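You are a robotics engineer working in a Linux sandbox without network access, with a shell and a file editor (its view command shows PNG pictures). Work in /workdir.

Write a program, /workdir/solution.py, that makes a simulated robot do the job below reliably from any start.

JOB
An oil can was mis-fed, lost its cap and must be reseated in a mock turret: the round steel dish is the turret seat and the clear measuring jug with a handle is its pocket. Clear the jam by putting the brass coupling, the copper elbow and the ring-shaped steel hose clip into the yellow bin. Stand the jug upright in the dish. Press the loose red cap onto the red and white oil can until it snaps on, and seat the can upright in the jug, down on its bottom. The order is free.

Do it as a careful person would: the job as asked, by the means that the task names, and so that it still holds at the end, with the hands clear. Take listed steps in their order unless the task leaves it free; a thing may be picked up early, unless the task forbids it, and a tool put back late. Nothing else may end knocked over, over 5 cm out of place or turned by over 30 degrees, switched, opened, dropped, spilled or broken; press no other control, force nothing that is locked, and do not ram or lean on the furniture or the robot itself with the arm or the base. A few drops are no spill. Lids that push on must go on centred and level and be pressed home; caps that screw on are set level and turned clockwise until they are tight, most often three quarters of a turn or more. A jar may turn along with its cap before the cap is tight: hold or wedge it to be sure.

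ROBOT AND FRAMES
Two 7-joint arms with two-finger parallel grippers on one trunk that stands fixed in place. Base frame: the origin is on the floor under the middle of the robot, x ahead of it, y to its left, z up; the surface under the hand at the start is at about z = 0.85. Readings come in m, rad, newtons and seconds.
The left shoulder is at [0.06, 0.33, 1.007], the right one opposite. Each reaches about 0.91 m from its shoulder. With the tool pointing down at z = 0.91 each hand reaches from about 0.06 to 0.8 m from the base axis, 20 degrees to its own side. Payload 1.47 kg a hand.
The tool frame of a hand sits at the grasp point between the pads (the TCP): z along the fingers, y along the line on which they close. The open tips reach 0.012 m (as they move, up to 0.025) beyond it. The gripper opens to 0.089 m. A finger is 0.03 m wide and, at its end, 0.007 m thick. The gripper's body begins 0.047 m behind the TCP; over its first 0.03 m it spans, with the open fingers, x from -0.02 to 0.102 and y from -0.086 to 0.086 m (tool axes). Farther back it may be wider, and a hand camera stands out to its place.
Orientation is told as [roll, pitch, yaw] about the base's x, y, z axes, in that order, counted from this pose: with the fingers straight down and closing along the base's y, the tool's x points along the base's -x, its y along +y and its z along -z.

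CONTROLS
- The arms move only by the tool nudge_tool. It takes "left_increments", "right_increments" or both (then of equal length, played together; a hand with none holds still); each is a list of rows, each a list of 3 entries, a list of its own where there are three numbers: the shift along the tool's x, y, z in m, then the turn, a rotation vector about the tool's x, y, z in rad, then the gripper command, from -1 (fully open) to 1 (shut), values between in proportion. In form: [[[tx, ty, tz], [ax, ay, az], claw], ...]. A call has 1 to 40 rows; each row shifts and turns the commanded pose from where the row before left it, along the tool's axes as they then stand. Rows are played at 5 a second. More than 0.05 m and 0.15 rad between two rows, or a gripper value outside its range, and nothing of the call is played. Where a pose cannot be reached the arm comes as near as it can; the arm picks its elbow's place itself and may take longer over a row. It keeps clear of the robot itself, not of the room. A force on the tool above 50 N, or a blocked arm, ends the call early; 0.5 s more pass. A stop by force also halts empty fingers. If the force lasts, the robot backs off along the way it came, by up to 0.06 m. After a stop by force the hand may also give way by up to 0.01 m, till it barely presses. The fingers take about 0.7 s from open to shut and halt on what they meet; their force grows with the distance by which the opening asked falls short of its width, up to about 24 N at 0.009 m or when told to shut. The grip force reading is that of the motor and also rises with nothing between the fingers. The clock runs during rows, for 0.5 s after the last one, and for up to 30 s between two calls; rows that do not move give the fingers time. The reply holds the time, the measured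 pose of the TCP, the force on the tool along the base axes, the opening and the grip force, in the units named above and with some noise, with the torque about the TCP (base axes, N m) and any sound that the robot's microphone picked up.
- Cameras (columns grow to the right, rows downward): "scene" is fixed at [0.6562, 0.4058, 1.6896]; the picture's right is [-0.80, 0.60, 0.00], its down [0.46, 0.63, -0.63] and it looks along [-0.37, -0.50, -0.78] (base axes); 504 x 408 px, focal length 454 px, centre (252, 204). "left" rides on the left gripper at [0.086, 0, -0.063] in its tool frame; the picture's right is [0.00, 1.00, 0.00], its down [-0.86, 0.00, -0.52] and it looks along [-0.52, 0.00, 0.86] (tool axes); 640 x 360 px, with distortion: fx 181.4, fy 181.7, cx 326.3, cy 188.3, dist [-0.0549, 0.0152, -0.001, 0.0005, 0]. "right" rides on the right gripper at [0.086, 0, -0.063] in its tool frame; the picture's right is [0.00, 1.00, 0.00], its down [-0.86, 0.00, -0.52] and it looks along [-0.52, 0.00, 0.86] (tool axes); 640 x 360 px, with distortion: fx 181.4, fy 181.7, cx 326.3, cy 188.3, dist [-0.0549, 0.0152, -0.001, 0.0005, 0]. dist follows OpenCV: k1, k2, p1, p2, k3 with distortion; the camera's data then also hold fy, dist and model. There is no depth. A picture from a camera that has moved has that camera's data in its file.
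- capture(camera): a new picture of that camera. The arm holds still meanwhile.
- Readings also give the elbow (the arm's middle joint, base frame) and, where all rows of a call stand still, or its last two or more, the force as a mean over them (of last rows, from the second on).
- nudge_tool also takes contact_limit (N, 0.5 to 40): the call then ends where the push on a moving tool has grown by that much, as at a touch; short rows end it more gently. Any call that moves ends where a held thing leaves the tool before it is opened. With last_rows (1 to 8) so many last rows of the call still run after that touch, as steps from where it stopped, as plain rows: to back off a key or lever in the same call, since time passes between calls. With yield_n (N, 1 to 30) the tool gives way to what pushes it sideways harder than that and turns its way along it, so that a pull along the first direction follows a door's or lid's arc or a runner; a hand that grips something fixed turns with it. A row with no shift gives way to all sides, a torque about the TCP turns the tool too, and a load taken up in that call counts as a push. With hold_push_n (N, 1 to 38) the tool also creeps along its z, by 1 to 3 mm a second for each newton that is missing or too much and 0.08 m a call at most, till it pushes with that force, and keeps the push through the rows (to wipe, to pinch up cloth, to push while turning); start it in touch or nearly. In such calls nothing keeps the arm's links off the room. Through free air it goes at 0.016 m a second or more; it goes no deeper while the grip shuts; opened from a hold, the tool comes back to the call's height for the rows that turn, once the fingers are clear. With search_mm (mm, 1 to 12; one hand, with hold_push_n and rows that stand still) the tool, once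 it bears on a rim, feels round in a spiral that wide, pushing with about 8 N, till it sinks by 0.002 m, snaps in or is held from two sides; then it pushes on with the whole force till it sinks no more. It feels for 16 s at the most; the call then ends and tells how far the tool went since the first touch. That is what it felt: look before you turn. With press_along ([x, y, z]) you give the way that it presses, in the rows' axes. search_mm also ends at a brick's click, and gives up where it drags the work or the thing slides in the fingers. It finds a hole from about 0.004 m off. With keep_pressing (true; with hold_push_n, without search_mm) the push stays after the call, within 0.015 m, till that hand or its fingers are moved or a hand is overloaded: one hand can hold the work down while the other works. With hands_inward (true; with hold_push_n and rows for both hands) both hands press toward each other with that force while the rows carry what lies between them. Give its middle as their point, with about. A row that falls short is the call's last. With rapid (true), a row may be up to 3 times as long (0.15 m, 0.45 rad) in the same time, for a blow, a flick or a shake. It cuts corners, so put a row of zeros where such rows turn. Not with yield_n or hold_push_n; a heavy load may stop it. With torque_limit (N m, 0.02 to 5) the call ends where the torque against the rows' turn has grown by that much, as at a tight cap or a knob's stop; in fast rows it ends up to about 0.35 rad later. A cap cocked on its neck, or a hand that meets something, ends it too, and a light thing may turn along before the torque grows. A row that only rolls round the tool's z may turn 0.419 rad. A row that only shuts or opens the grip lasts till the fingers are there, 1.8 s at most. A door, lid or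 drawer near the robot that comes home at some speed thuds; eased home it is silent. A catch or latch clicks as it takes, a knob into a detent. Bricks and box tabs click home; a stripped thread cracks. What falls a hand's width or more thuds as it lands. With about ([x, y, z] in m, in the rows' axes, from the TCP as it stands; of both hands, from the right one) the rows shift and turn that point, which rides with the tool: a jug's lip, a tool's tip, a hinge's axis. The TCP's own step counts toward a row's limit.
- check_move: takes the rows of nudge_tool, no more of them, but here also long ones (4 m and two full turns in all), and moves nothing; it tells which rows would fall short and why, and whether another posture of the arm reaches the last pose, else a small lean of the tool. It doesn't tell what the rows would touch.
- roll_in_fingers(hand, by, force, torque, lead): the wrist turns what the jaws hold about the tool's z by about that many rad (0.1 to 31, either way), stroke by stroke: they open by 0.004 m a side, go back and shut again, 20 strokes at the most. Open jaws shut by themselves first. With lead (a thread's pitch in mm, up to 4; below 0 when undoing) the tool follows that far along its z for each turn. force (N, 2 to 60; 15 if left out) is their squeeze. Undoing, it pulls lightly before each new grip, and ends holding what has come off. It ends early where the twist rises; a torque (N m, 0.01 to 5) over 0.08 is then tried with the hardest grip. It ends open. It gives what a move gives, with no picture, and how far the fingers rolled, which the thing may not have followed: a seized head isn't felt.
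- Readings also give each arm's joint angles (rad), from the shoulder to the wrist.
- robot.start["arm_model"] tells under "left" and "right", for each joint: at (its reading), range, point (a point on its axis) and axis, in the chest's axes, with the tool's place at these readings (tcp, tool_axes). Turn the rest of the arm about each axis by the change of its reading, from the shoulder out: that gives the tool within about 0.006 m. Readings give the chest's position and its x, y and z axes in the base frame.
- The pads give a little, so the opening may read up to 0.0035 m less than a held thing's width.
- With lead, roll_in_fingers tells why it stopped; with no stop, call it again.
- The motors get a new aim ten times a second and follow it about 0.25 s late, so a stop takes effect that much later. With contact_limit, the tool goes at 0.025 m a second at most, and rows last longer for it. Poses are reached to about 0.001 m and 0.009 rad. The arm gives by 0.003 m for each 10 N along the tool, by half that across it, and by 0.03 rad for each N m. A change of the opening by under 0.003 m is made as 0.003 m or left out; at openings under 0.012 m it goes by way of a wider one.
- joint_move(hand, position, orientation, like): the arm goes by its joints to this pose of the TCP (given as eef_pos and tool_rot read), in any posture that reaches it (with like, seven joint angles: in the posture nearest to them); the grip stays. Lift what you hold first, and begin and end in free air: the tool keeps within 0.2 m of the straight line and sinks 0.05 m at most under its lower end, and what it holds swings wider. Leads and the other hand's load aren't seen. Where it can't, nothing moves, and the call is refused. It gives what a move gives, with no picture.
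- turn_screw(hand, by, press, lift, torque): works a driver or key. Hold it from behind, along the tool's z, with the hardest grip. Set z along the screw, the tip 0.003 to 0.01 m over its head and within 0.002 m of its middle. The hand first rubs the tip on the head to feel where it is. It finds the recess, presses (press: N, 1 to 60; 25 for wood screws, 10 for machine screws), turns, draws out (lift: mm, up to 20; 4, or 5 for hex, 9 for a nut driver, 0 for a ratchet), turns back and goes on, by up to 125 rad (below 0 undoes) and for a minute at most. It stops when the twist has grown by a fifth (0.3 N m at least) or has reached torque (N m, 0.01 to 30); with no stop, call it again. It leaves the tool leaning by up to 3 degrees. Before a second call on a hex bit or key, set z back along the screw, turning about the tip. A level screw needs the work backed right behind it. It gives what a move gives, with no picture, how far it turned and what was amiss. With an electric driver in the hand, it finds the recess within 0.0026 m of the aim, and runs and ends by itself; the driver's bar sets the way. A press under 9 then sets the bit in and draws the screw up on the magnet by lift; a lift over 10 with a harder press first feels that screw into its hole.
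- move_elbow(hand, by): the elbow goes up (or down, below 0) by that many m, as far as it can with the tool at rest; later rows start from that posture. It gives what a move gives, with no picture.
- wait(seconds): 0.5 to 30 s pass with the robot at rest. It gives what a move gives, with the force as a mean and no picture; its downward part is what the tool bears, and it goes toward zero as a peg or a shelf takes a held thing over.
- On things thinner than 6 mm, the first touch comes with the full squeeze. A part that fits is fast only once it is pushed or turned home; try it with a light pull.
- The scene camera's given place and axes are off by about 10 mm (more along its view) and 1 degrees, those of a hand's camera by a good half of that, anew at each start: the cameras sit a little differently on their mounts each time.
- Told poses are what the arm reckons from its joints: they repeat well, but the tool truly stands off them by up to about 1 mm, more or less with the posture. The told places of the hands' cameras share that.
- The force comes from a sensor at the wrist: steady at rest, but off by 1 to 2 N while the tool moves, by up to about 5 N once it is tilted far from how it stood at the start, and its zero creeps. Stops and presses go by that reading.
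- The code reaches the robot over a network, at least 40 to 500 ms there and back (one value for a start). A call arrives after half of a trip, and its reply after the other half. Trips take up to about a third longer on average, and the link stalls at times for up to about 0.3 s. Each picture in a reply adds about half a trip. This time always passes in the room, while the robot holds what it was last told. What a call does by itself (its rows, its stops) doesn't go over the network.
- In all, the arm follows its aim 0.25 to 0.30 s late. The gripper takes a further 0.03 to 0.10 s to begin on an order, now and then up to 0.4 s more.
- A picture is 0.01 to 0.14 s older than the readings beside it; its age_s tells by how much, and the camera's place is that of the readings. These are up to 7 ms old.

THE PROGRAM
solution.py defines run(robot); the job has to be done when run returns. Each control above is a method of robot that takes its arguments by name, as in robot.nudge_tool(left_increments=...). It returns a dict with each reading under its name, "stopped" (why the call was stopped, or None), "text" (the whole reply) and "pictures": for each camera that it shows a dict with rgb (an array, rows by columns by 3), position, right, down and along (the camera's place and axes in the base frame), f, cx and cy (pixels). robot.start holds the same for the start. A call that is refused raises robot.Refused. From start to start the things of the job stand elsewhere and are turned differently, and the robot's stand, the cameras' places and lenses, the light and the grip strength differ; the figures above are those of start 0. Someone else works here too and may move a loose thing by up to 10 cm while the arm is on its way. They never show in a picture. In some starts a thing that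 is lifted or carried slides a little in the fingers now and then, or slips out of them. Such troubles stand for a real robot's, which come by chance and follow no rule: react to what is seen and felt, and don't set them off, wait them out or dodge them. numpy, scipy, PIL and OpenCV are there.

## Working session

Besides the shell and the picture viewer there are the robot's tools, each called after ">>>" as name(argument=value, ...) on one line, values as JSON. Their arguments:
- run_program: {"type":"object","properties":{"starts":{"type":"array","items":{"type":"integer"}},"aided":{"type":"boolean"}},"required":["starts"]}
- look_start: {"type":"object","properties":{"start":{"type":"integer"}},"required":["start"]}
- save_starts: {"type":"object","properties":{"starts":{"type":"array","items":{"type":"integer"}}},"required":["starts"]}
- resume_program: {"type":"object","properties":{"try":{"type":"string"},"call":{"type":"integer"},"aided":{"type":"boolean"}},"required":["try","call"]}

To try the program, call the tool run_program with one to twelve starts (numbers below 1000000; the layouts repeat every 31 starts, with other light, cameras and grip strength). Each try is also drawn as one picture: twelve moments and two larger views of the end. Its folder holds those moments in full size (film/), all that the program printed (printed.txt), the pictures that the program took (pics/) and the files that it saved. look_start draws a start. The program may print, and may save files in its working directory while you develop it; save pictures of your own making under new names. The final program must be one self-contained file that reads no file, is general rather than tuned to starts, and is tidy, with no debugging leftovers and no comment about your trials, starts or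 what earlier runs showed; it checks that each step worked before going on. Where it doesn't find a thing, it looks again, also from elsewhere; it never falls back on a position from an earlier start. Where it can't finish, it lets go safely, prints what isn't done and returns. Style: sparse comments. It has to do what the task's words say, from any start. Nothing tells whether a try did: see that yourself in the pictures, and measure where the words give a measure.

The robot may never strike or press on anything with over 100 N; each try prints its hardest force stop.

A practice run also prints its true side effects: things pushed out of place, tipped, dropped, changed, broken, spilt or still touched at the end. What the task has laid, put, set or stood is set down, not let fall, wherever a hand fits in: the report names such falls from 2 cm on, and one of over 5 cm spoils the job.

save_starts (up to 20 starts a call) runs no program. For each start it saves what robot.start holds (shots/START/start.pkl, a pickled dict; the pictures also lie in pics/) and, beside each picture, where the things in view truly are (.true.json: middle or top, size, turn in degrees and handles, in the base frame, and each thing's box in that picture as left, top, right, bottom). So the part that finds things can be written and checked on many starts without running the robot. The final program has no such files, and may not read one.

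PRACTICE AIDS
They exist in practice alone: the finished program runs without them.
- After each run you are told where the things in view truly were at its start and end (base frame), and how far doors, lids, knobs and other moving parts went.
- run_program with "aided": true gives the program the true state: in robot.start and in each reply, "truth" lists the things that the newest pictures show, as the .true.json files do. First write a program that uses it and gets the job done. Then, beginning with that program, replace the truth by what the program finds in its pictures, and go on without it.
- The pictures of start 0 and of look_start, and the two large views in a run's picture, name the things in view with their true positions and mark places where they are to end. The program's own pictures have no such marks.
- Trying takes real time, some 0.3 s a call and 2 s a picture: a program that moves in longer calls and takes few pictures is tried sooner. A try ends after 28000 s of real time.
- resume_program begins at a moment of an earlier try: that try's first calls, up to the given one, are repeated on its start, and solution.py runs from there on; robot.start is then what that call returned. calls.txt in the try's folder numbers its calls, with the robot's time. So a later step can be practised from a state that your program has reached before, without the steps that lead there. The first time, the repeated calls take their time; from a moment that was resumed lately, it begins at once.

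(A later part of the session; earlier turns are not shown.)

```bash
cd /workdir/dev; cat p_see.py
```

```text
# ---------------------------------------------------------------- seeing

# Hue, its spread and the least saturation.
COLOURS = {"red": (-2, 10, 0.25), "copper": (22, 8, 0.2), "brass": (56, 11, 0.15), "yellow": (46, 8, 0.5)}
DIRECTED = ("edge", "line")


def circle(radius):
    return radius * np.exp(2j * np.pi * np.arange(int(12000 * radius)) / int(12000 * radius))


def path(*corners):
    """A line through corners given in mm. Points of a plane are complex numbers."""
    return np.concatenate([np.linspace(a, b, int(2 * abs(b - a)) + 1, endpoint=False)
                           for a, b in zip(corners, corners[1:])]) / 1000


def direction(line):
    return np.exp(1j * np.angle(np.gradient(line)))


def patch(colour, z, line, margin):
    """A coloured shape with an anticlockwise outline."""
    inward = 1j * margin * direction(line)
    return [(colour, z, np.concatenate([line + inward, line + 2.5 * inward]), 1.0), (colour, z, line - inward, -1.0)]


ELBOW_OUTLINE = path(36.5 - 12.5j, 36.5 + 12.5j, 12.5 + 12.5j, 12.5 + 36.5j, -12.5 + 36.5j, -11 + 8j, -6 - 2j, -2 - 6j, 8 - 11j, 36.5 - 12.5j)
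COUPLING_OUTLINE = path(26 - 14.5j, 26 + 14.5j, 10 + 14.5j, 9 + 11j, -9 + 11j, -10 + 14.5j, -26 + 14.5j,
                        -26 - 14.5j, -10 - 14.5j, -9 - 11j, 9 - 11j, 10 - 14.5j, 26 - 14.5j)
BIN_END, BIN_SIDE = path(-70j, 70j), path(-112, 112)
JUG_LIP = circle(JUG_RIM) * (1 + 0.2 * np.exp(-(np.angle(-circle(JUG_RIM)) / 0.3) ** 2))
HANDLE_BAR = 0.65 * circle(0.012).real + 1j * circle(0.012).imag

# What a thing looks like, as level lines: what shows there, height, line, weight.
SHAPES = {
    "cap": patch("red", 0.032, circle(CAN_RADIUS + 0.002), 0.009),
    "bottle": patch("red", 0.13, circle(0.034), 0.011),
    "dish": [("edge", DISH_TOP, circle(DISH_RIM), 1), ("edge", 0.013, circle(0.0635), 1)],
    "bin": [*[("edge", z, BIN_SIDE + side * half, 0.5) for side in (-1j, 1j) for z, half in ((BIN_TOP, BIN_WIDTH), (0.002, 0.0705))],
            *[("yellow", BIN_TOP, BIN_SIDE + side * half, weight) for side in (-1j, 1j) for half, weight in ((0.068, 0.7), (0.08, -0.3))],
            ("edge", BIN_TOP, BIN_END - BIN_LENGTH, 0.5), ("edge", BIN_TOP, BIN_END + BIN_LENGTH, -0.4),
            ("edge", BIN_FRONT, BIN_END + BIN_LENGTH, 0.5), ("edge", BIN_FRONT, BIN_END - BIN_LENGTH, -0.2),
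            ("yellow", BIN_TOP, BIN_END - 0.11, 0.5), ("yellow", BIN_TOP, BIN_END - 0.123, -0.3),
            ("yellow", BIN_FRONT, BIN_END + 0.11, 0.5), ("yellow", BIN_FRONT, BIN_END + 0.123, -0.3)],
    "jug": [("edge", JUG_TOP, JUG_LIP, 1.5), ("edge", 0.001, circle(JUG_BASE), 1),
            ("edge", 0.133, path(62 + 10.5j, 92 + 10.5j, 99 + 4j, 99 - 4j, 92 - 10.5j, 62 - 10.5j), 0.4),
            *[("edge", z, middle + size * HANDLE_BAR, 0.2) for z, middle, size in ((0.03, 0.0935, 0.85), (0.06, 0.094, 1), (0.09, 0.096, 1.05))]],
    "can": [("edge", 0.126, circle(0.032), 1.2), ("edge", 0.15, circle(0.013), 0.4), ("edge", 0.16, circle(0.008), 0.5),
            *[("edge", z, circle(0.0335), 0.4) for z in (0.003, 0.06, 0.1)]],
    "beaker": [("edge", 0.097, circle(0.0345), 1), ("edge", 0.003, circle(0.033), 0.4)],
    "clip": [("line", 0.001, circle(0.0203), 1.2), ("line", 0.006, circle(0.0203), 1.2), ("edge", 0.001, circle(0.0235), 0.5),
             ("contrast", 0.008, path(28.5 - 12j, 28.5 + 12j), 1), ("contrast", 0.008, circle(0.04), -2.5),
             ("contrast", 0.008, circle(0.0203), 1)],
    "elbow": [("edge", 0.0125, ELBOW_OUTLINE, 1), *patch("copper", 0.0125, ELBOW_OUTLINE, 0.004)],
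    "coupling": [("edge", 0.019, COUPLING_OUTLINE, 1), *patch("brass", 0.019, COUPLING_OUTLINE, 0.004)],
}
# The turns tried first, in degrees, and the finer ones added to the best.
TURNS = {"bin": (range(0, 360, 6), [*range(-4, 5), *range(176, 185)]), "jug": ([0], range(0, 360, 4)),
         "clip": ([0], range(0, 360, 10)), "elbow": (range(0, 360, 15), range(-14, 15, 2)),
         "coupling": (range(0, 180, 15), range(-14, 15, 2))}


def evened(vectors, noise):
    """Makes faint and strong features count alike, down to so many times the picture's noise."""
    energy = abs(vectors) ** 2
    vectors = vectors / np.sqrt(cv2.GaussianBlur(energy, (0, 0), 3) + noise * np.median(energy) + 1e-6)
    return np.stack([vectors.real, vectors.imag], -1).astype(np.float32)


class View:
    """A picture of the hand camera. The mount is the error in its told place and axes, and how far colours bleed."""

    def __init__(self, picture, mount, hand):
        self.picture, self.hand = picture, hand
        self.told = Rotation.from_matrix(np.array([picture[axis] for axis in ("right", "down", "along")]).T)
        rgb = picture["rgb"].astype(np.float32)
        top = rgb.max(-1)
        grey = rgb[(rgb.min(-1) > 0.65 * top) & (top > 50) & (top < 235)]
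        rgb = cv2.GaussianBlur(rgb / np.median(grey / grey.mean(1, keepdims=True), 0), (0, 0), 0.7)
        hue, saturation, self.brightness = cv2.split(cv2.cvtColor(rgb, cv2.COLOR_RGB2HSV))
        self.redness = rgb[..., 0] - rgb[..., 1]
        self.fields = {name: np.exp(-(((hue - middle + 180) % 360 - 180) / spread) ** 4)
                       * np.clip((saturation - least) / 0.15, 0, 1) * np.clip(self.brightness / 20 - 1, 0, 1) * 2 - 1
                       for name, (middle, spread, least) in COLOURS.items()}
        down, right = np.gradient(rgb.mean(-1))
        (bend_down, skew), bend_right = np.gradient(down), np.gradient(right, axis=1)
        bend = (bend_right - bend_down + 2j * skew) * np.sign(bend_right + bend_down)
        self.fields["edge"] = evened(right + 1j * down, 2)
        self.fields["line"] = evened(np.sqrt(bend * abs(bend)), 4)
        self.fields["contrast"] = np.hypot(down, right) / (np.hypot(down, right) + 0.03 * rgb.mean(-1) + 0.3)
        self.remount(mount)
        self.mask_hand()

    def remount(self, mount):
        self.position = self.picture["position"] + self.told.apply(mount[:3])
        self.axes = (self.told * Rotation.from_rotvec(mount[3:6])).as_matrix()
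        self.bleed = mount[6]

    def project(self, points):
        x, y, z = np.moveaxis((points - self.position.astype(points.dtype)) @ self.axes.astype(points.dtype), -1, 0)
        x, y = np.clip(x / np.maximum(z, 1e-3), -3, 3), np.clip(y / np.maximum(z, 1e-3), -3, 3)
        k1, k2, p1, p2 = map(float, self.picture["dist"][:4])
        r2 = x * x + y * y
        radial = 1 + k1 * r2 + k2 * r2 * r2 + 2 * p1 * y + 2 * p2 * x
        return np.stack([(x * radial + p2 * r2) * self.picture["f"] + self.picture["cx"],
                         (y * radial + p1 * r2) * self.picture["fy"] + self.picture["cy"]], -1)

    def mask_hand(self):
        self.clear = np.zeros(self.brightness.shape, np.float32)
        self.clear[3:-3, 3:-3] = 1
        for points in self.hand:
            cv2.fillConvexPoly(self.clear, cv2.convexHull(self.project(points).astype(np.int32)), 0)
        self.clear = cv2.erode(self.clear, np.ones((7, 7)))

    def flat(self, kind, points):
        """A field laid out on a level grid, and its weight. Directions come as doubled angles."""
        pixels = self.project(points)
        rays = points - self.position.astype(np.float32)
        weight = cv2.remap(self.clear, pixels, None, cv2.INTER_NEAREST) * rays[..., 2] ** 2 / (rays ** 2).sum(-1)
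        values = cv2.remap(self.fields[kind], pixels, None, cv2.INTER_LINEAR)
        if kind in DIRECTED:
            along_x, along_y = ((values * change).sum(-1) for change in np.gradient(pixels, axis=(0, 1)))
            values = (along_x + 1j * along_y) ** 2 / (along_x ** 2 + along_y ** 2 + 1e-9) * (values ** 2).sum(-1)
        return values * weight, weight


def fused(views, kind, xs, ys, z):
    points = np.stack(np.broadcast_arrays(xs[:, None], ys, TABLE + z), -1).astype(np.float32)
    values, weights = map(sum, zip(*(view.flat(kind, points) for view in views)))
    return values / (weights + 0.05 * len(views))


def match(shape, views, centre, reach, cell, turns, lift=0.0):
    """How well the shape fits at each point of a grid, with the best of the turns."""
    half = int(max(abs(line).max() for _, _, line, _ in shape) / cell) + 2
    counts = np.broadcast_to(np.rint(np.divide(reach, cell)).astype(int), 2)
    xs, ys = (middle + cell * np.arange(-count - half, count + half + 1) for middle, count in zip(centre, counts))
    size = fft.next_fast_len(len(xs)), fft.next_fast_len(len(ys))
    spectra = {layer: fft.fft2(gaussian_filter(fused(views, layer[0], xs, ys, layer[1] + lift), 0.8), size)
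               for layer in {layer[:2] for layer in shape}}
    scores = []
    for turn in turns:
        total = 0
        for layer, spectrum in spectra.items():
            kernel = np.zeros((2 * half + 1, 2 * half + 1), np.complex64)
            for kind, _, line, weight in (entry for entry in shape if entry[:2] == layer):
                line = line * np.exp(1j * turn) / cell
                cells = np.rint([line.real, line.imag]).astype(int) + half
                np.add.at(kernel, tuple(cells), weight / len(line) * (-direction(line) ** 2 if kind in DIRECTED else 1))
            total = total + spectrum * fft.fft2(kernel, size).conj()
        scores.append(fft.ifft2(total).real[:2 * counts[0] + 1, :2 * counts[1] + 1])
    places = np.stack(np.broadcast_arrays(xs[half:-half, None], ys[half:-half], np.take(turns, np.argmax(scores, 0))), -1)
    return np.max(scores, 0) / sum(abs(entry[3]) for entry in shape if entry[0] != "contrast"), places


def candidates(name, views, centre, reach, lift, allowed, count=3):
    """The best fits near a point, each as (score, place)."""
    rough, fine = (np.radians(turns) for turns in TURNS.get(name, ([0], [0])))
    cell = 0.002 if name == "bin" else 0.001
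    scores, places = match(SHAPES[name], views, centre, reach, 2 * cell, rough, lift)
    scores[~allowed(places)] = -1
    found = []
    while len(found) < count and scores.max() > 0:
        seed = places[np.unravel_index(scores.argmax(), scores.shape)]
        scores[apart(places, seed) < 0.025] = -1
        close_scores, close = match(SHAPES[name], views, seed[:2], 6 * cell, cell, seed[2] + fine, lift)
        best = np.unravel_index(close_scores.argmax(), close_scores.shape)
        weights = np.maximum(close_scores - 0.9 * close_scores[best], 0) + 1e-9
        found.append((close_scores[best], np.array([*np.average(close[..., :2].reshape(-1, 2), 0, weights.ravel()), close[best][2]])))
    return found


def hand_outline(pose, opening, load):
    """Convex pieces of the hand and its load, which hide what is behind them."""
    tip, inner = tip_depth(opening), opening / 2
    pieces = [block((-0.021, 0.021), (-0.055, 0.055), (-0.045, -0.05), 0.02), load]
    for side in (-1, 1):
        link = block((-0.014, 0.014), (inner + 0.002, inner + 0.011), (tip - 0.042, tip - 0.06), 0.02)
        pieces += [block((-0.015, 0.015), (side * inner, side * (inner + 0.008)), (tip, tip - 0.06), 0.03),
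                   np.vstack([link, link + [0, 0.03, -0.033]]) * [1, side, 1]]
    return [piece @ axes_of(pose).T + pose[:3] for piece in pieces if len(piece)]


CAP_SURFACE = np.vstack([ring(CAN_RADIUS, 0, 72)] + [ring(CAN_RADIUS + 0.0045 * (np.cos(t) - 1), CAP_HEIGHT + 0.0045 * (np.sin(t) - 1), 72)
                                                     for t in np.linspace(0, np.pi / 2, 5)])
COMPASS = unit(np.radians(np.arange(0, 360, 10)))


def cap_extents(view, base):
    """How far the cap should reach in the picture, in each direction of the compass."""
    return (view.project(CAP_SURFACE + base) @ COMPASS.T).max(0) + view.bleed


def cap_edges(view, base, reach, in_hand):
    """How far it does reach, and in which directions that is plain to see."""
    pixels = view.project(CAP_SURFACE + base)
    expected = pixels[(pixels @ COMPASS.T).argmax(0)]
    steps = np.arange(-reach, reach + 0.01, 0.25)
    redness = map_coordinates(view.redness, (expected + steps[:, None, None] * COMPASS).T[::-1], order=1)
    falls = redness[:, :-4] - redness[:, 4:]
    weights = np.maximum(falls - 0.6 * falls.max(1, keepdims=True), 0) + 1e-9
    edges = expected + (weights @ steps[2:-2] / weights.sum(1))[:, None] * COMPASS
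    # In the hand its top is seen too flatly to look red. Elsewhere, dark fingers may hide a part.
    plain = COMPASS[:, 1] < 0.3 if in_hand else map_coordinates(view.brightness, (edges + 3 * COMPASS).T[::-1], order=1) > 45
    inside = ((edges > 8) & (edges < np.array(view.redness.shape[::-1]) - 8)).all(1)
    return (edges * COMPASS).sum(1), (falls.max(1) > 5) & plain & inside


def fit_outlines(guess, spread, sightings, in_hand=False):
    """Fits unknowns to the cap's outline; sightings(unknowns) gives pairs of a view and the cap's base.

    Returns them with the number of edge points that agree.
    """
    unknowns = guess = np.array(guess, float)
    for reach in (14, 10, 6, 4, 4):
        edges = [cap_edges(view, base, reach, in_hand) for view, base in sightings(unknowns)]

        def misfit(values):
            errors = [(cap_extents(*pair) - extents)[plain] for pair, (extents, plain) in zip(sightings(values), edges)]
            return np.concatenate([(values - guess) / spread, *errors])
        result = least_squares(misfit, unknowns, loss="cauchy", f_scale=reach / 12, x_scale=spread)
        unknowns = result.x
    return unknowns, int((np.abs(result.fun[len(guess):]) < 0.8).sum())


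def fit_cap(view, base, free=3, in_hand=False):
    """Where the cap's base is. Only so many of x, y and z are free."""
    def whole(values):
        return np.concatenate([values, base[free:]])
    values, agreeing = fit_outlines(base[:free], np.full(free, 0.01), lambda values: [(view, whole(values))], in_hand)
    return whole(values), agreeing


def fit_mount(groups):
    """The camera's mount, from groups of views in each of which the cap stood at one place."""
    def sightings(unknowns):
        for (views, _), place in zip(groups, unknowns[7:].reshape(-1, 2)):
            for view in views:
                view.remount(unknowns)
                yield view, np.array([*place, TABLE])
    places = np.concatenate([place[:2] for _, place in groups])
    spread = np.array([0.02] * 3 + [0.03] * 3 + [1.0] + [0.05] * len(places))
    unknowns, agreeing = fit_outlines([0, 0, 0, 0, 0, 0, -1, *places], spread, lambda values: list(sightings(values)))
    return unknowns[:7], agreeing
```

```bash
cd /workdir/dev; cat p_scene.py p_tail_dev.py
```

```text
# ---------------------------------------------------------------- where things are

PARTS = ("clip", "elbow", "coupling")
BENCH, BENCH_REACH = (0.53, -0.17), (0.32, 0.55)
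# The least score of a thing that is in plain view. A survey takes them in this order.
LEAST = {"dish": 0.65, "bin": 0.4, "cap": 0.55, "can": 0.5, "jug": 0.45, "bottle": 0.5, "beaker": 0.7,
         "elbow": 0.42, "coupling": 0.36, "clip": 0.5}
FOOTPRINTS = {"cap": 0.045, "can": 0.045, "jug": 0.06, "bottle": 0.045, "beaker": 0.045}


class Scene:
    def __init__(self, arm):
        self.arm = arm
        self.mount = np.zeros(7)
        self.places, self.doubts = {}, []
        self.wanted = list(LEAST)
        self.red_tops = np.array([[0, 0, TABLE + 0.01]])

    @property
    def capped(self):
        return "can" not in self.wanted

    def look(self, clear_load=False):
        picture = self.arm.call("capture", camera="right")["pictures"]["right"]
        return View(picture, self.mount, hand_outline(self.arm.pose, self.arm.opening, [] if clear_load else self.arm.load))

    def in_dish(self, places, within=DISH_BASE):
        return apart(places, self.places.get("dish", [np.inf, 0])) < within

    def in_bin(self, places, margin=0.0):
        place = self.places.get("bin", np.array([9.0, 0, 0]))
        local = np.abs((places[..., :2] - place[:2]) @ unit(place[2] + np.array([0, np.pi / 2])).T)
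        return (local < np.array([BIN_LENGTH, BIN_WIDTH]) + margin).all(-1)

    def support(self, name, place):
        """How high above the table a thing stands at that place."""
        height = DISH_FLOOR if name != "dish" and self.in_dish(place) else 0.0
        if name == "cap" and self.capped:
            return height + CAN_SHOULDER + (JUG_FLOOR if height else 0)
        return height

    def base(self, name):
        return placed([0, 0, 0], self.places[name], self.support(name, self.places[name]))

    def tops(self, name):
        return turned(tops_of(name), self.places[name][2]) + self.base(name)

    def obstacles(self, without=()):
        return Obstacles(np.vstack([self.red_tops] + [self.tops(name) for name in self.places if name not in without]))

    def find(self, name, views, centre, reach, allowed):
        """The best fit on the table or in the dish, as (score, place)."""
        def on_table(places):
            return allowed(places) & ((name == "dish") | ~self.in_dish(places))
        fits = candidates(name, views, centre, reach, self.support(name, [0, 0]), on_table)
        dish = self.places.get("dish")
        if name in (*PARTS, "jug", "cap") and dish is not None and apart(dish, centre) < np.max(reach) + DISH_BASE:
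            fits += candidates(name, views, dish[:2], DISH_BASE, self.support(name, dish), self.in_dish, 2)
        return max(fits, key=lambda fit: fit[0], default=(0.0, None))

    def take_stock(self, views, names=None):
        """Finds everything anew. Places where a closer look has shown nothing are passed over."""
        self.places = {}
        for name in names or self.wanted:
            def free(places):
                taken = [(self.places[other], size) for other, size in FOOTPRINTS.items() if other in self.places]
                taken += [(place, 0.025) for other, place in self.doubts if other == name]
                return np.all([~self.in_bin(places), *(apart(places, place) > size for place, size in taken)], 0)
            score, place = self.find(name, views, BENCH, BENCH_REACH, free)
            if score > 0.6 * LEAST[name]:
                self.places[name] = place
        xs, ys = (np.arange(middle - 0.15 - reach, middle + 0.15 + reach, 0.008) for middle, reach in zip(BENCH, BENCH_REACH))
        rows, columns = np.nonzero(fused(views, "red", xs, ys, BIN_TOP - 0.01) > 0.3)
        tops = np.column_stack([xs[rows], ys[columns], np.full(len(rows), TABLE + BIN_TOP)])
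        self.red_tops = np.vstack([self.red_tops[:1], tops[~self.in_bin(tops, 0.01)]])

    def spot(self, name, view):
        """Where one picture shows a thing, near where it was; None if it does not."""
        score, place = self.find(name, [view], self.places[name][:2], 0.13, lambda places: (name == "bin") | ~self.in_bin(places))
        return place if score > LEAST[name] else None

    def update(self, name, view):
        """Takes a thing's place from the picture, and with it the dish and the parts beside it.

        Returns how far it has moved, or None if it is not seen.
        """
        old = self.places[name]
        beside = [other for other in ("dish", *PARTS) if other in self.places and other != name
                  and name != "bin" and apart(self.places[other], old) < DISH_RIM + 0.01]
        for other in beside:
            place = self.spot(other, view)
            if place is not None:
                self.places[other] = place
        place = self.spot(name, view)
        if place is None:
            return None
        if name == "jug" and apart(place, old) < 0.006:
            place[2] = old[2]
        self.places[name] = place
        if name == "cap":
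            base, agreeing = fit_cap(view, self.base(name), 2)
            if agreeing > 12:
                place[:2] = base[:2]
        return apart(place, old)

    def forget(self, name):
        self.doubts = self.doubts[-2:] + [(name, self.places.pop(name))]

    def shows_in_bin(self, name, view):
        fits = candidates(name, [view], self.places["bin"][:2], BIN_LENGTH, BIN_FLOOR, lambda places: self.in_bin(places, -0.015))
        return any(score > 0.85 * LEAST[name] for score, _ in fits)


import pickle, builtins, traceback
NAMES = {'steel parts dish': 'dish', 'parts bin': 'bin', 'hose clip': 'clip', 'measuring jug': 'jug', 'penetrating oil can': 'can',
         'lid': 'cap', 'copper elbow': 'elbow', 'fluxed brass coupling': 'coupling', 'lab beaker': 'beaker', 'washing-up liquid': 'bottle'}
def true_places(things):
    out = {}
    bins = [t for t in things if t['name'] == 'parts bin']
    for t in things:
        n = NAMES.get(t['name'])
        if n is None: continue
        if n == 'bin' and (t['centre'][0] > min(b['centre'][0] for b in bins) or 'red' in str(t.get('colour'))): continue
        c, a = np.array(t['centre'][:2]), np.radians(t['yaw'])
        if n == 'jug': c = c - 0.0143 * unit(a)
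        if n == 'bin': a -= np.pi / 2
        if n == 'clip': a -= np.pi / 2; c = c - 0.0046 * unit(a)
        if n == 'elbow': c = c + 0.0163 * unit(a - np.pi / 4); a += np.pi / 2
        out[n] = np.array([*c, a])
    return out
LOG, _out, TRUE, CTX = [], [], {}, {}
np.set_printoptions(precision=4, suppress=True, linewidth=200)
def dbg(*a):
    _out.append('%6.1f ' % CTX['arm'].reply['time'] + ' '.join(str(x) for x in a))
def print(*a):
    dbg('PRINT', *a, '|', CTX['arm'].pose, CTX['arm'].opening, CTX['arm'].reply.get('stopped')); builtins.print(*a)
def _wrap(cls, name, after):
    f = getattr(cls, name)
    def g(self, *a, **k):
        r = f(self, *a, **k); after(self, r, *a, **k); return r
    g.__name__ = name
    setattr(cls, name, g)
def _call(self, r, control, **k):
    if 'truth' in r: TRUE.update(true_places(r['truth']))
    if control == 'capture':
        LOG.append(dict(tag=CTX.get('tag', ''), cam='right', pic=r['pictures']['right'], truth=r.get('truth', []), load=self.load, mount=CTX['scene'].mount,
                        r={k: v for k, v in self.reply.items() if k not in ('pictures', 'truth', 'text')}))
    elif 'contact_limit' in k and r['stopped']: dbg('  touch', np.array(r['right_eef_pos']), r['right_force'])
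    elif r.get('stopped'): dbg('  STOP', r['stopped'])
    if r.get('heard'): dbg('  heard', r['heard'], np.array(r['right_eef_pos']), r['right_force'])
_wrap(Arm, 'call', _call)
_wrap(Arm, '__init__', lambda s, r, *a: CTX.update(arm=s))
_wrap(Scene, '__init__', lambda s, r, *a: CTX.update(scene=s))
def _find(self, r, name, views, *a):
    e = ''
    if name in TRUE and r[1] is not None:
        d = r[1] - TRUE[name]; e = 'err %.1f %.1f %d' % (d[0] * 1000, d[1] * 1000, np.degrees(wrap(d[2])) if name in TURNS else 0)
    dbg('  find', name, 'n%d' % len(views), 'pic', len(LOG) - 1, '%.2f' % r[0], r[1], e)
    if len(views) == 1: LOG[-1]['tag'] += ' ' + name
_wrap(Scene, 'find', _find)
_wrap(Job, 'choose', lambda s, r, *a, **k: dbg('  choose', r[0]))
_wrap(Job, 'calibrate', lambda s, r, *a: dbg('mount', s.scene.mount))
_wrap(Job, 'take', lambda s, r, n: dbg('take', n, s.held.width))
_wrap(Job, 'set_down', lambda s, r, p, *a: dbg('set_down', r, s.arm.pose - p))
_wrap(Job, 'lift', lambda s, r, e, w: dbg('weight %.2f' % (-s.arm.push - e)))
_fit_cap, _fit_mount = fit_cap, fit_mount
def fit_cap(view, base, *a, **k):
    r = _fit_cap(view, base, *a, **k); dbg('  fit_cap', a, k, r[0], (r[0] - base) * 1000, r[1], 'true', TRUE.get('cap')); return r
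def fit_mount(g):
    r = _fit_mount(g); dbg('  fit_mount', [len(v) for v, _ in g], r[1]); return r
_attempt = Job.attempt
def _att(self, step, *a, **k):
    dbg('STEP', step.__name__, *a); return _attempt(self, step, *a, **k)
Job.attempt = _att
_run = run
def run(robot):
    try:
        _run(robot)
    except Exception:
        _out.append(traceback.format_exc()); raise
    finally:
        pickle.dump(LOG, open('log.pkl', 'wb'))
        open('dbg.txt', 'w').write('\n'.join(_out) + '\n')
```

```bash
cd /workdir/dev; cat p_job.py
```

```text
# ---------------------------------------------------------------- the job

# x, y, heading and pitch in degrees.
SURVEY = [(0.42, -0.40, 130, 0), (0.42, -0.12, 175, 0), (0.42, 0.10, 180, 0), (0.42, 0.10, 90, 0),
          (0.55, -0.10, 10, 20), (0.60, -0.36, 0, 20), (0.48, -0.36, -90, 10)]
PITCHES = np.radians([0, 12, 24, 36, 48])
HEADINGS = np.radians(np.arange(0, 360, 15))
MOVED = 0.012
TRIES = 7

# Grips in a part's own frame: middle, direction of closing, width of the part, opening before.
GRIPS = {
    "coupling": [((0, 0), np.pi / 2, 0.031, 0.041), ((0, 0), 0, 0.052, 0.064)],
    "elbow": [((0.030, 0), np.pi / 2, 0.025, 0.035), ((0, 0.030), 0, 0.025, 0.035),
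              ((0.012, 0.006), 0, 0.048, 0.061), ((0.006, 0.012), np.pi / 2, 0.048, 0.061)],
    "clip": [((0, 0), angle, 0.041, 0.056) for angle in np.radians([75, 90, 105, 120])] + [((0.004, 0), 0, 0.049, 0.062)],
}


class Job:
    def __init__(self, robot):
        self.arm = Arm(robot)
        self.scene = Scene(self.arm)
        self.held = None
        self.surveys = 0
        self.slots, self.failed, self.lost_over_bin = [], [], set()

    # ---- getting about

    def choose(self, options, without, rise=0.1, room=0.025):
        """The best of (pose, opening, cost, ...): in reach, clear of things, and little turning."""
        obstacles = self.scene.obstacles(without)
        best, best_cost = None, np.inf
        for option in sorted(options, key=lambda option: option[2]):
            pose, opening, cost = option[:3]
            twist = abs(pose[3] - bearing(pose))
            cost += abs(pose[4]) + 0.03 * abs(pose[3] - self.arm.aim[3]) + 4 * max(twist - 2.4, 0)
            cost += 0.8 * sum(apart(pose, other) < 0.015 and np.abs(pose - other)[3:].max() < 0.3 for other in self.failed)
            if cost > best_cost or twist > 2.8 or not (within_reach(pose) and within_reach(pose + rise * UP)):
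                continue
            cost += 2 * (1 - obstacles.gap(pose, np.vstack([finger_points(opening), self.arm.load]), 0.008)) ** 2
            gap = obstacles.gap(pose, body_points(opening), room)
            cost += 5 * (1 - gap) ** 2 + 30 * max(0.25 - gap, 0)
            if cost < best_cost:
                best, best_cost = option, cost
        if best is None:
            raise Setback("it is out of reach")
        return best

    def holds(self, name):
        return self.held is not None and self.held.name == name

    @property
    def ground(self):
        """The height over which the hand and its load keep, wherever they go."""
        return DISH_TOP if self.holds("jug") else 0.085

    def travel(self, goal):
        start, step = self.arm.aim, 0.03 if self.held else 0.045
        if apart(goal, start) < 0.012 and np.abs(goal[3:] - start[3:]).max() < 0.15:
            return self.arm.go(goal, step=step)
        self.arm.raise_elbow()
        ground = CAN_TOP if not self.held and apart(goal, start) > 0.12 else self.ground
        self.arm.go(*self.scene.obstacles().route(start, goal, self.arm.points, ground), step=step)

    def raised(self, pose):
        """The pose, lifted as far as it takes to stand over everything."""
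        least = self.scene.obstacles().safe_heights([pose], self.arm.points, self.ground)[0]
        return pose + max(least - pose[2], 0) * UP

    def rise(self):
        goal = self.raised(self.arm.aim)
        if goal[2] > self.arm.aim[2]:
            self.arm.move(goal, step=0.025)

    def look(self):
        return self.scene.look(clear_load=self.holds("jug"))

    def overlook(self, name, pose):
        """A pose turned like the given one from which the camera looks almost straight down on a thing."""
        tops = self.scene.tops(name)
        top = np.array([*self.scene.places[name][:2], tops[:, 2].max()])
        slant = np.clip(pose[4], 0.2, 0.45)
        for distance in np.arange(0.11 + apart(tops, top).max(), 0.4, 0.03):
            offset = axes_of(pose) @ (CAMERA + distance * np.array([-np.sin(slant), 0, np.cos(slant)]))
            over = np.array([*(top - offset), *pose[3:]])
            if self.raised(over)[2] < over[2] + 0.03:
                break
        choices = [self.raised(pose + share * (over - pose)) for share in (1, 0.5, 0)]
        return next(filter(within_reach, choices), choices[-1])

    def approach(self, name, plan, hover=None):
        """Goes to where a thing can be seen from, until it is where it was thought to be, and plans from there."""
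        missed = False
        for _ in range(5):
            pose, opening = plan()[:2]
            if not self.held:
                self.arm.set_opening(opening)
            if missed:
                pose = pose - np.copysign(0.9, pose[3] - bearing(pose)) * np.eye(6)[3]
            self.travel(self.raised(pose + hover * UP) if hover and not missed else self.overlook(name, pose))
            moved = self.scene.update(name, self.look())
            if moved is None and missed:
                break
            if moved is not None and moved < MOVED:
                return plan()
            missed = moved is None
        self.scene.forget(name)
        raise Setback(f"the {name} is not where it was seen")

    # ---- looking round

    def survey(self):
        """Looks over the bench, from somewhere else each time."""
        self.arm.set_opening(0.02)
        shift, turn = 0.04 * min(self.surveys, 1) * unit(2.4 * self.surveys), -15 * (self.surveys % 3)
        self.surveys += 1
        views = []
        for x, y, heading, pitch in SURVEY:
            pose = hand_pose((x + shift[0], y + shift[1], TABLE + 0.3), np.radians(heading + turn), np.radians(pitch))
            if self.arm.move(self.arm.aim + max(pose[2] - self.arm.aim[2], 0) * UP, pose):
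                self.arm.aim = self.arm.pose
                views.append(self.look())
        if not views:
            raise Setback("the hand could not look round")
        return views

    def calibrate(self, groups):
        """Fits the camera's mount to pictures of the cap, and reads the survey again with it."""
        mount, agreeing = fit_mount(groups)
        views = [view for group, _ in groups for view in group]
        if agreeing > 10 * len(views):
            self.scene.mount = mount
        for view in views:
            view.remount(self.scene.mount)
            view.mask_hand()
        if agreeing <= 10 * len(views):
            raise Setback("the pictures of the cap do not agree")

    def get_bearings(self):
        self.arm.park_left()
        self.arm.raise_elbow(np.inf)
        views = self.survey()
        self.scene.take_stock(views, ["cap"])
        self.need("cap", again=False)
        groups = [(list(views), self.scene.places["cap"])]
        self.calibrate(groups)
        self.scene.take_stock(views)
        self.need("cap", again=False)
        for count in range(4):
            base = self.scene.base("cap")
            self.travel(self.overlook("cap", hand_pose(base, bearing(base) + (-1) ** (count + 1) * np.pi / 2)))
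            view = self.look()
            moved = self.scene.update("cap", view)
            if moved is None:
                raise Setback("the cap is not where it was seen")
            if moved > 0.02:
                groups.append(([], self.scene.places["cap"]))
            groups[-1][0].append(view)
            if count and moved <= 0.02:
                break
        self.calibrate(groups)
        cap = self.scene.places["cap"]
        self.scene.take_stock(views)
        self.scene.places["cap"] = cap

    def need(self, *names, again=True):
        """Looks round again unless all of them are in the hand or at a known place."""
        missing = [name for name in names if name not in self.scene.places and not self.holds(name)]
        if missing and not again:
            raise Setback(f"the {missing[0]} is nowhere to be seen")
        if missing:
            self.put_back()
            self.scene.take_stock(self.survey())
            self.need(*names, again=False)

    # ---- taking and letting go

    def grasp(self, name, pose, opening, widths):
        self.arm.set_opening(opening)
        self.travel(pose + max(0.06, TABLE + 0.135 - pose[2]) * UP)
        for above in (0.04, 0.0):
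            touched = self.arm.feel(pose + above * UP)
            place = self.scene.spot(name, self.look())
            if place is not None and apart(place, self.scene.places[name]) > 2 * MOVED:
                self.scene.places[name] = place
                self.failed.append(pose)
                raise Setback(f"the {name} has moved")
            if touched and self.arm.pose[2] > pose[2] + 0.004:
                self.failed.append(pose)
                raise Setback("the fingers met something on the way down")
        if touched:
            self.arm.move(self.arm.aim + 0.002 * UP)
        self.arm.grip(0)
        if not widths[0] < self.arm.opening < widths[1]:
            self.failed.append(pose)
            self.arm.grip(opening)
            raise Setback("the grip missed")
        self.take(name)

    def take(self, name):
        """Notes that the hand now holds the thing, and how."""
        pose, base, points = self.arm.pose, self.scene.base(name), self.scene.tops(name)
        place = self.scene.places.pop(name)
        if name == "jug":
            handle = block((0.08, 0.102), (-0.012, 0.012), (0.035, JUG_TOP))
            points = base + turned(np.vstack([ring(JUG_BASE, 0), ring(JUG_RIM, 0.1), ring(JUG_RIM, JUG_TOP), handle]), place[2])
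        elif name == "cap":
            base = base - [0, 0, CAN_SHOULDER * self.scene.capped]
            points = np.vstack([ring(CAN_RADIUS, z) + base for z in np.linspace(0, points[0, 2] - base[2], 4)])
        else:
            points = points - [0, 0, 0.005]
        self.arm.load = (points - pose[:3]) @ axes_of(pose)
        self.held = SimpleNamespace(name=name, place=place, pose=pose, base=base, width=self.arm.opening)

    def check_hold(self):
        if self.arm.opening < 0.6 * self.held.width:
            raise Slipped("it slipped out of the fingers")

    def lift(self, empty, weight):
        """Lifts what was gripped a little, and tells whether the hand bears at least that weight."""
        self.arm.go(self.arm.aim + 0.02 * UP, step=0.01)
        return self.arm.weigh() - empty > weight

    def let_go(self, place):
        self.scene.places[self.held.name] = np.array(place)
        self.held, self.arm.load = None, np.zeros((0, 3))

    def release(self, place, room=0.008):
        self.arm.grip(self.held.width + room)
        self.let_go(place)
        self.rise()

    def put_back(self):
        """Sets down what the hand holds where it came from."""
        if self.held:
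            self.travel(self.held.pose + 0.05 * UP)
            self.arm.feel(self.held.pose - 0.006 * UP)
            self.release(self.held.place, 0.014)

    def plan_set_down(self, name, height, without, rise):
        """Puts the base of the held thing at that height over the middle of another."""
        centre, held, options = self.scene.base(name) + [0, 0, height], self.held, []
        for turn in HEADINGS:
            point = centre + turned(held.pose[:3] - held.base, turn)
            options.append((hand_pose(point, held.pose[3] + turn, *held.pose[4:]), held.width + 0.008, -held.pose[4], turn))
        return self.choose(options, without, rise)

    def set_down(self, pose, above, force, too_high):
        """Lowers the held thing until it stands."""
        self.travel(pose + above * UP)
        touched = self.arm.feel(pose - 0.01 * UP, force)
        if self.arm.pose[2] > pose[2] + too_high:
            self.failed.append(pose)
            raise Setback("it met something on the way down")
        return touched

    # ---- the parts

    def plan_part(self, name):
        place, floor, options = self.scene.places[name], self.scene.base(name)[2], []
        for (middle, closing, width, opening), side, pitch in product(GRIPS[name], (-1, 1), PITCHES):
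            tips = placed([*middle, 0], place)
            tips[2] = floor + (0.0015 if name == "clip" else 0.005) + 0.015 * np.sin(pitch)
            pose = hand_pose(tips, place[2] + closing + side * np.pi / 2, pitch)
            pose[:3] -= tip_depth(width) * axes_of(pose)[:, 2]
            options.append((pose, opening, 20 * width, width))
        return self.choose(options, [name], rise=0.16)

    def plan_slot(self):
        """A free spot on the bin's floor. The hand leans so that its camera stays over the wall."""
        place, options = self.scene.places["bin"], []
        for along, across, side, skew, pitch in product(
                (0.03, 0.04, 0.05, 0.06), (0.025, 0.038), (-1, 1), np.radians([-30, -15, 0, 15, 30]), np.radians([13, 18])):
            spot = np.array([along, side * across])
            pose = hand_pose(placed([*spot, BIN_FLOOR + 0.01], place), place[2] + side * (np.pi / 2 + skew), pitch)
            pose[:3] -= tip_depth(self.held.width) * axes_of(pose)[:, 2]
            crowding = sum(height * max(1 - apart(spot, taken) / 0.06, 0) for taken, height in self.slots)
            options.append((pose, self.held.width + 0.008, 120 * crowding + 30 * max(0.05 - along, 0), spot))
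        return self.choose(options, [], rise=0.16, room=0.014)

    def fell_in_bin(self, name):
        if name not in self.lost_over_bin:
            return False
        base = self.scene.base("bin")
        self.travel(self.overlook("bin", hand_pose(base, bearing(base))))
        return self.scene.shows_in_bin(name, self.look())

    def clear(self, name):
        self.need("bin")
        if self.held or not self.fell_in_bin(name):
            self.need(name, "bin")
            self.move_to_bin(name)
        self.scene.places.pop(name, None)
        self.scene.wanted.remove(name)

    def move_to_bin(self, name):
        if not self.held:
            pose, opening, _, width = self.approach(name, lambda: self.plan_part(name))
            self.grasp(name, pose, opening, (width - 0.009, width + 0.009))
            self.lost_over_bin.discard(name)
        pose, _, _, spot = self.approach("bin", self.plan_slot, hover=0.16)
        self.set_down(pose, 0.135, 2.5, 0.04)
        self.check_hold()
        self.release([*self.arm.pose[:2], 0])
        self.travel(self.raised(pose + 0.16 * UP))
        self.scene.update("bin", self.look())
        if not self.scene.in_bin(self.scene.places[name], -0.005):
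            raise Setback("the bin had moved")
        self.slots.append((spot, tops_of(name)[:, 2].max()))

    # ---- the jug

    def plan_jug_grip(self):
        place, base, options = self.scene.places["jug"], self.scene.base("jug"), []
        slope = (JUG_RIM - JUG_BASE) / JUG_TOP
        for around, side, pitch in product(np.radians([-120, -105, -90, -75, -60, 60, 75, 90, 105, 120]), (-1, 1), PITCHES):
            point = base + [*(JUG_RIM - 0.002) * unit(place[2] + around), JUG_TOP - 0.008]
            pose = hand_pose(point, place[2] + around + side * np.pi / 2, pitch, side * slope)
            options.append((pose, 0.04, 0.3 * abs(abs(around) - np.pi / 2)))
        return self.choose(options, ["jug"])

    def jug_stands(self):
        return "jug" in self.scene.places and self.scene.in_dish(self.scene.places["jug"], 0.016)

    def stand_jug(self):
        self.need("jug", "dish")
        if any(self.scene.in_dish(self.scene.places[name]) for name in PARTS if name in self.scene.places):
            raise Setback("the dish is not empty")
        if not self.held:
            pose, opening, _ = self.approach("jug", self.plan_jug_grip)
            if self.jug_stands():
                return
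            empty = self.arm.weigh()
            self.grasp("jug", pose, opening, (-1, 0.012))
            if not self.lift(empty, 0.7):
                self.release(self.held.place, 0.034)
                raise Setback("the jug did not come along")
        pose, _, _, turn = self.approach("dish", lambda: self.plan_set_down("dish", DISH_FLOOR, ["dish"], 0.06), hover=0.055)
        if not self.set_down(pose, 0.045, 3, 0.012):
            raise Setback("the jug did not meet the dish's floor")
        self.release([*self.scene.places["dish"][:2], self.held.place[2] + turn], 0.024)
        self.approach("jug", lambda: (self.arm.aim, 0.03))
        if not self.jug_stands():
            raise Setback("the jug does not stand in the dish")

    # ---- the can

    def plan_cap_grip(self):
        goal = self.scene.base("jug" if self.scene.capped else "can") + [0, 0, CAN_TOP + 0.07]
        least = next((pitch for pitch in PITCHES if within_reach(hand_pose(goal, bearing(goal) + 0.4, pitch))), PITCHES[-1])
        options = []
        for heading, pitch in product(HEADINGS, PITCHES[PITCHES >= least]):
            height = tip_depth(2 * CAN_RADIUS) * np.cos(pitch) + 0.015 * np.sin(pitch) + 0.005
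            options.append((hand_pose(self.scene.base("cap") + [0, 0, height], heading, pitch), 0.085, 2 * pitch))
        return self.choose(options, ["cap"])

    def pick_cap(self):
        pose, opening, _ = self.approach("cap", self.plan_cap_grip)
        self.grasp("cap", pose, opening, (0.058, 0.07))

    def measure_cap(self):
        """Sees how the cap sits in the fingers."""
        held, pose = self.held, self.arm.pose
        turn = pose[3] - held.pose[3]
        base, agreeing = fit_cap(self.look(), pose[:3] + turned(held.base - held.pose[:3], turn), in_hand=True)
        if agreeing >= 10:
            held.base = held.pose[:3] + turned(base - pose[:3], -turn)

    def press_cap(self, pose):
        self.arm.heard = ""
        resting = self.arm.weigh()
        if not self.set_down(pose, 0.042, 3, 0.006):
            raise Setback("the cap did not meet the can")
        for _ in range(10):
            if "snap" in self.arm.heard or self.arm.push + resting > 30:
                break
            self.arm.move(self.arm.aim - 0.003 * UP, step=0.0016)
        self.arm.move(self.arm.pose)
        return resting

    def cap_can(self):
        self.need("cap", "can")
        if not self.held:
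            self.pick_cap()

        def plan():
            return self.plan_set_down("can", CAN_SHOULDER, ["can"], 0.07)
        self.approach("can", plan)
        self.measure_cap()
        pose = plan()[0]
        self.travel(pose + 0.042 * UP)
        empty = self.press_cap(pose)
        pressed = self.arm.pose
        if not self.lift(empty, 1.3):
            raise Setback("the cap did not snap on")
        self.arm.feel(pressed, 2)
        self.scene.wanted.remove("can")
        self.scene.places["cap"] = self.scene.places.pop("can")
        self.take("cap")

    def can_is_seated(self):
        self.approach("cap", lambda: (self.arm.aim, self.arm.opening))
        expected = self.scene.base("cap")
        base, _ = fit_cap(self.look(), expected)
        return self.jug_stands() and apart(base, self.scene.places["jug"]) < 0.03 and abs(base[2] - expected[2]) < 0.01

    def seat_can(self):
        self.need("cap", "jug", "dish")
        if not self.jug_stands():
            if not self.holds("jug"):
                self.put_back()
            self.stand_jug()
        if not self.held:
            if self.can_is_seated():
                return
            self.pick_cap()
        pose = self.approach("jug", lambda: self.plan_set_down("jug", JUG_FLOOR, ["jug", "dish"], 0.17))[0]
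        if not self.jug_stands():
            raise Setback("the jug is out of the dish")
        if not self.set_down(pose, 0.16, 4, 0.006):
            raise Setback("the can did not meet the jug's bottom")
        self.check_hold()
        self.release(self.scene.places["jug"], 0.01)
        if not self.can_is_seated():
            raise Setback("the can is not seated")

    # ---- the whole

    def note_slip(self):
        if self.held:
            name, below = self.held.name, self.arm.pose
            if self.scene.in_bin(below, 0.03):
                self.lost_over_bin.add(name)
            self.let_go([*below[:2], self.held.place[2]])

    def attempt(self, step, *arguments, tries=TRIES):
        """Tries a step until it works. After every second setback, what is held is gripped anew."""
        for count in range(tries):
            try:
                if count:
                    self.rise()
                if count and count % 2 == 0:
                    self.put_back()
                step(*arguments)
                return True
            except Setback as setback:
                print(" ".join([step.__name__, *arguments]).replace("_", " ") + f": {setback}")
                if isinstance(setback, Slipped):
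                    self.note_slip()
        return False

    def stand_clear(self):
        self.rise()
        self.put_back()
        self.arm.move(self.arm.aim + max(TABLE + 0.32 - self.arm.aim[2], 0) * UP)

    def run(self):
        self.attempt(self.get_bearings, tries=3)
        undone = []

        def do(lacking, step, *arguments):
            if self.attempt(step, *arguments):
                return True
            undone.append(lacking)
            self.attempt(self.stand_clear, tries=2)
            return False
        for name in PARTS:
            do(f"the {name} is not in the bin", self.clear, name)
        stands = do("the jug does not stand in the dish", self.stand_jug)
        if do("the cap is not on the can", self.cap_can) and stands:
            do("the can is not seated in the jug", self.seat_can)
        else:
            undone.append("the can is not seated in the jug")
        self.attempt(self.stand_clear, tries=2)
        print("Not done: " + "; ".join(undone) + "." if undone else "Done.")


def run(robot):
    Job(robot).run()
```

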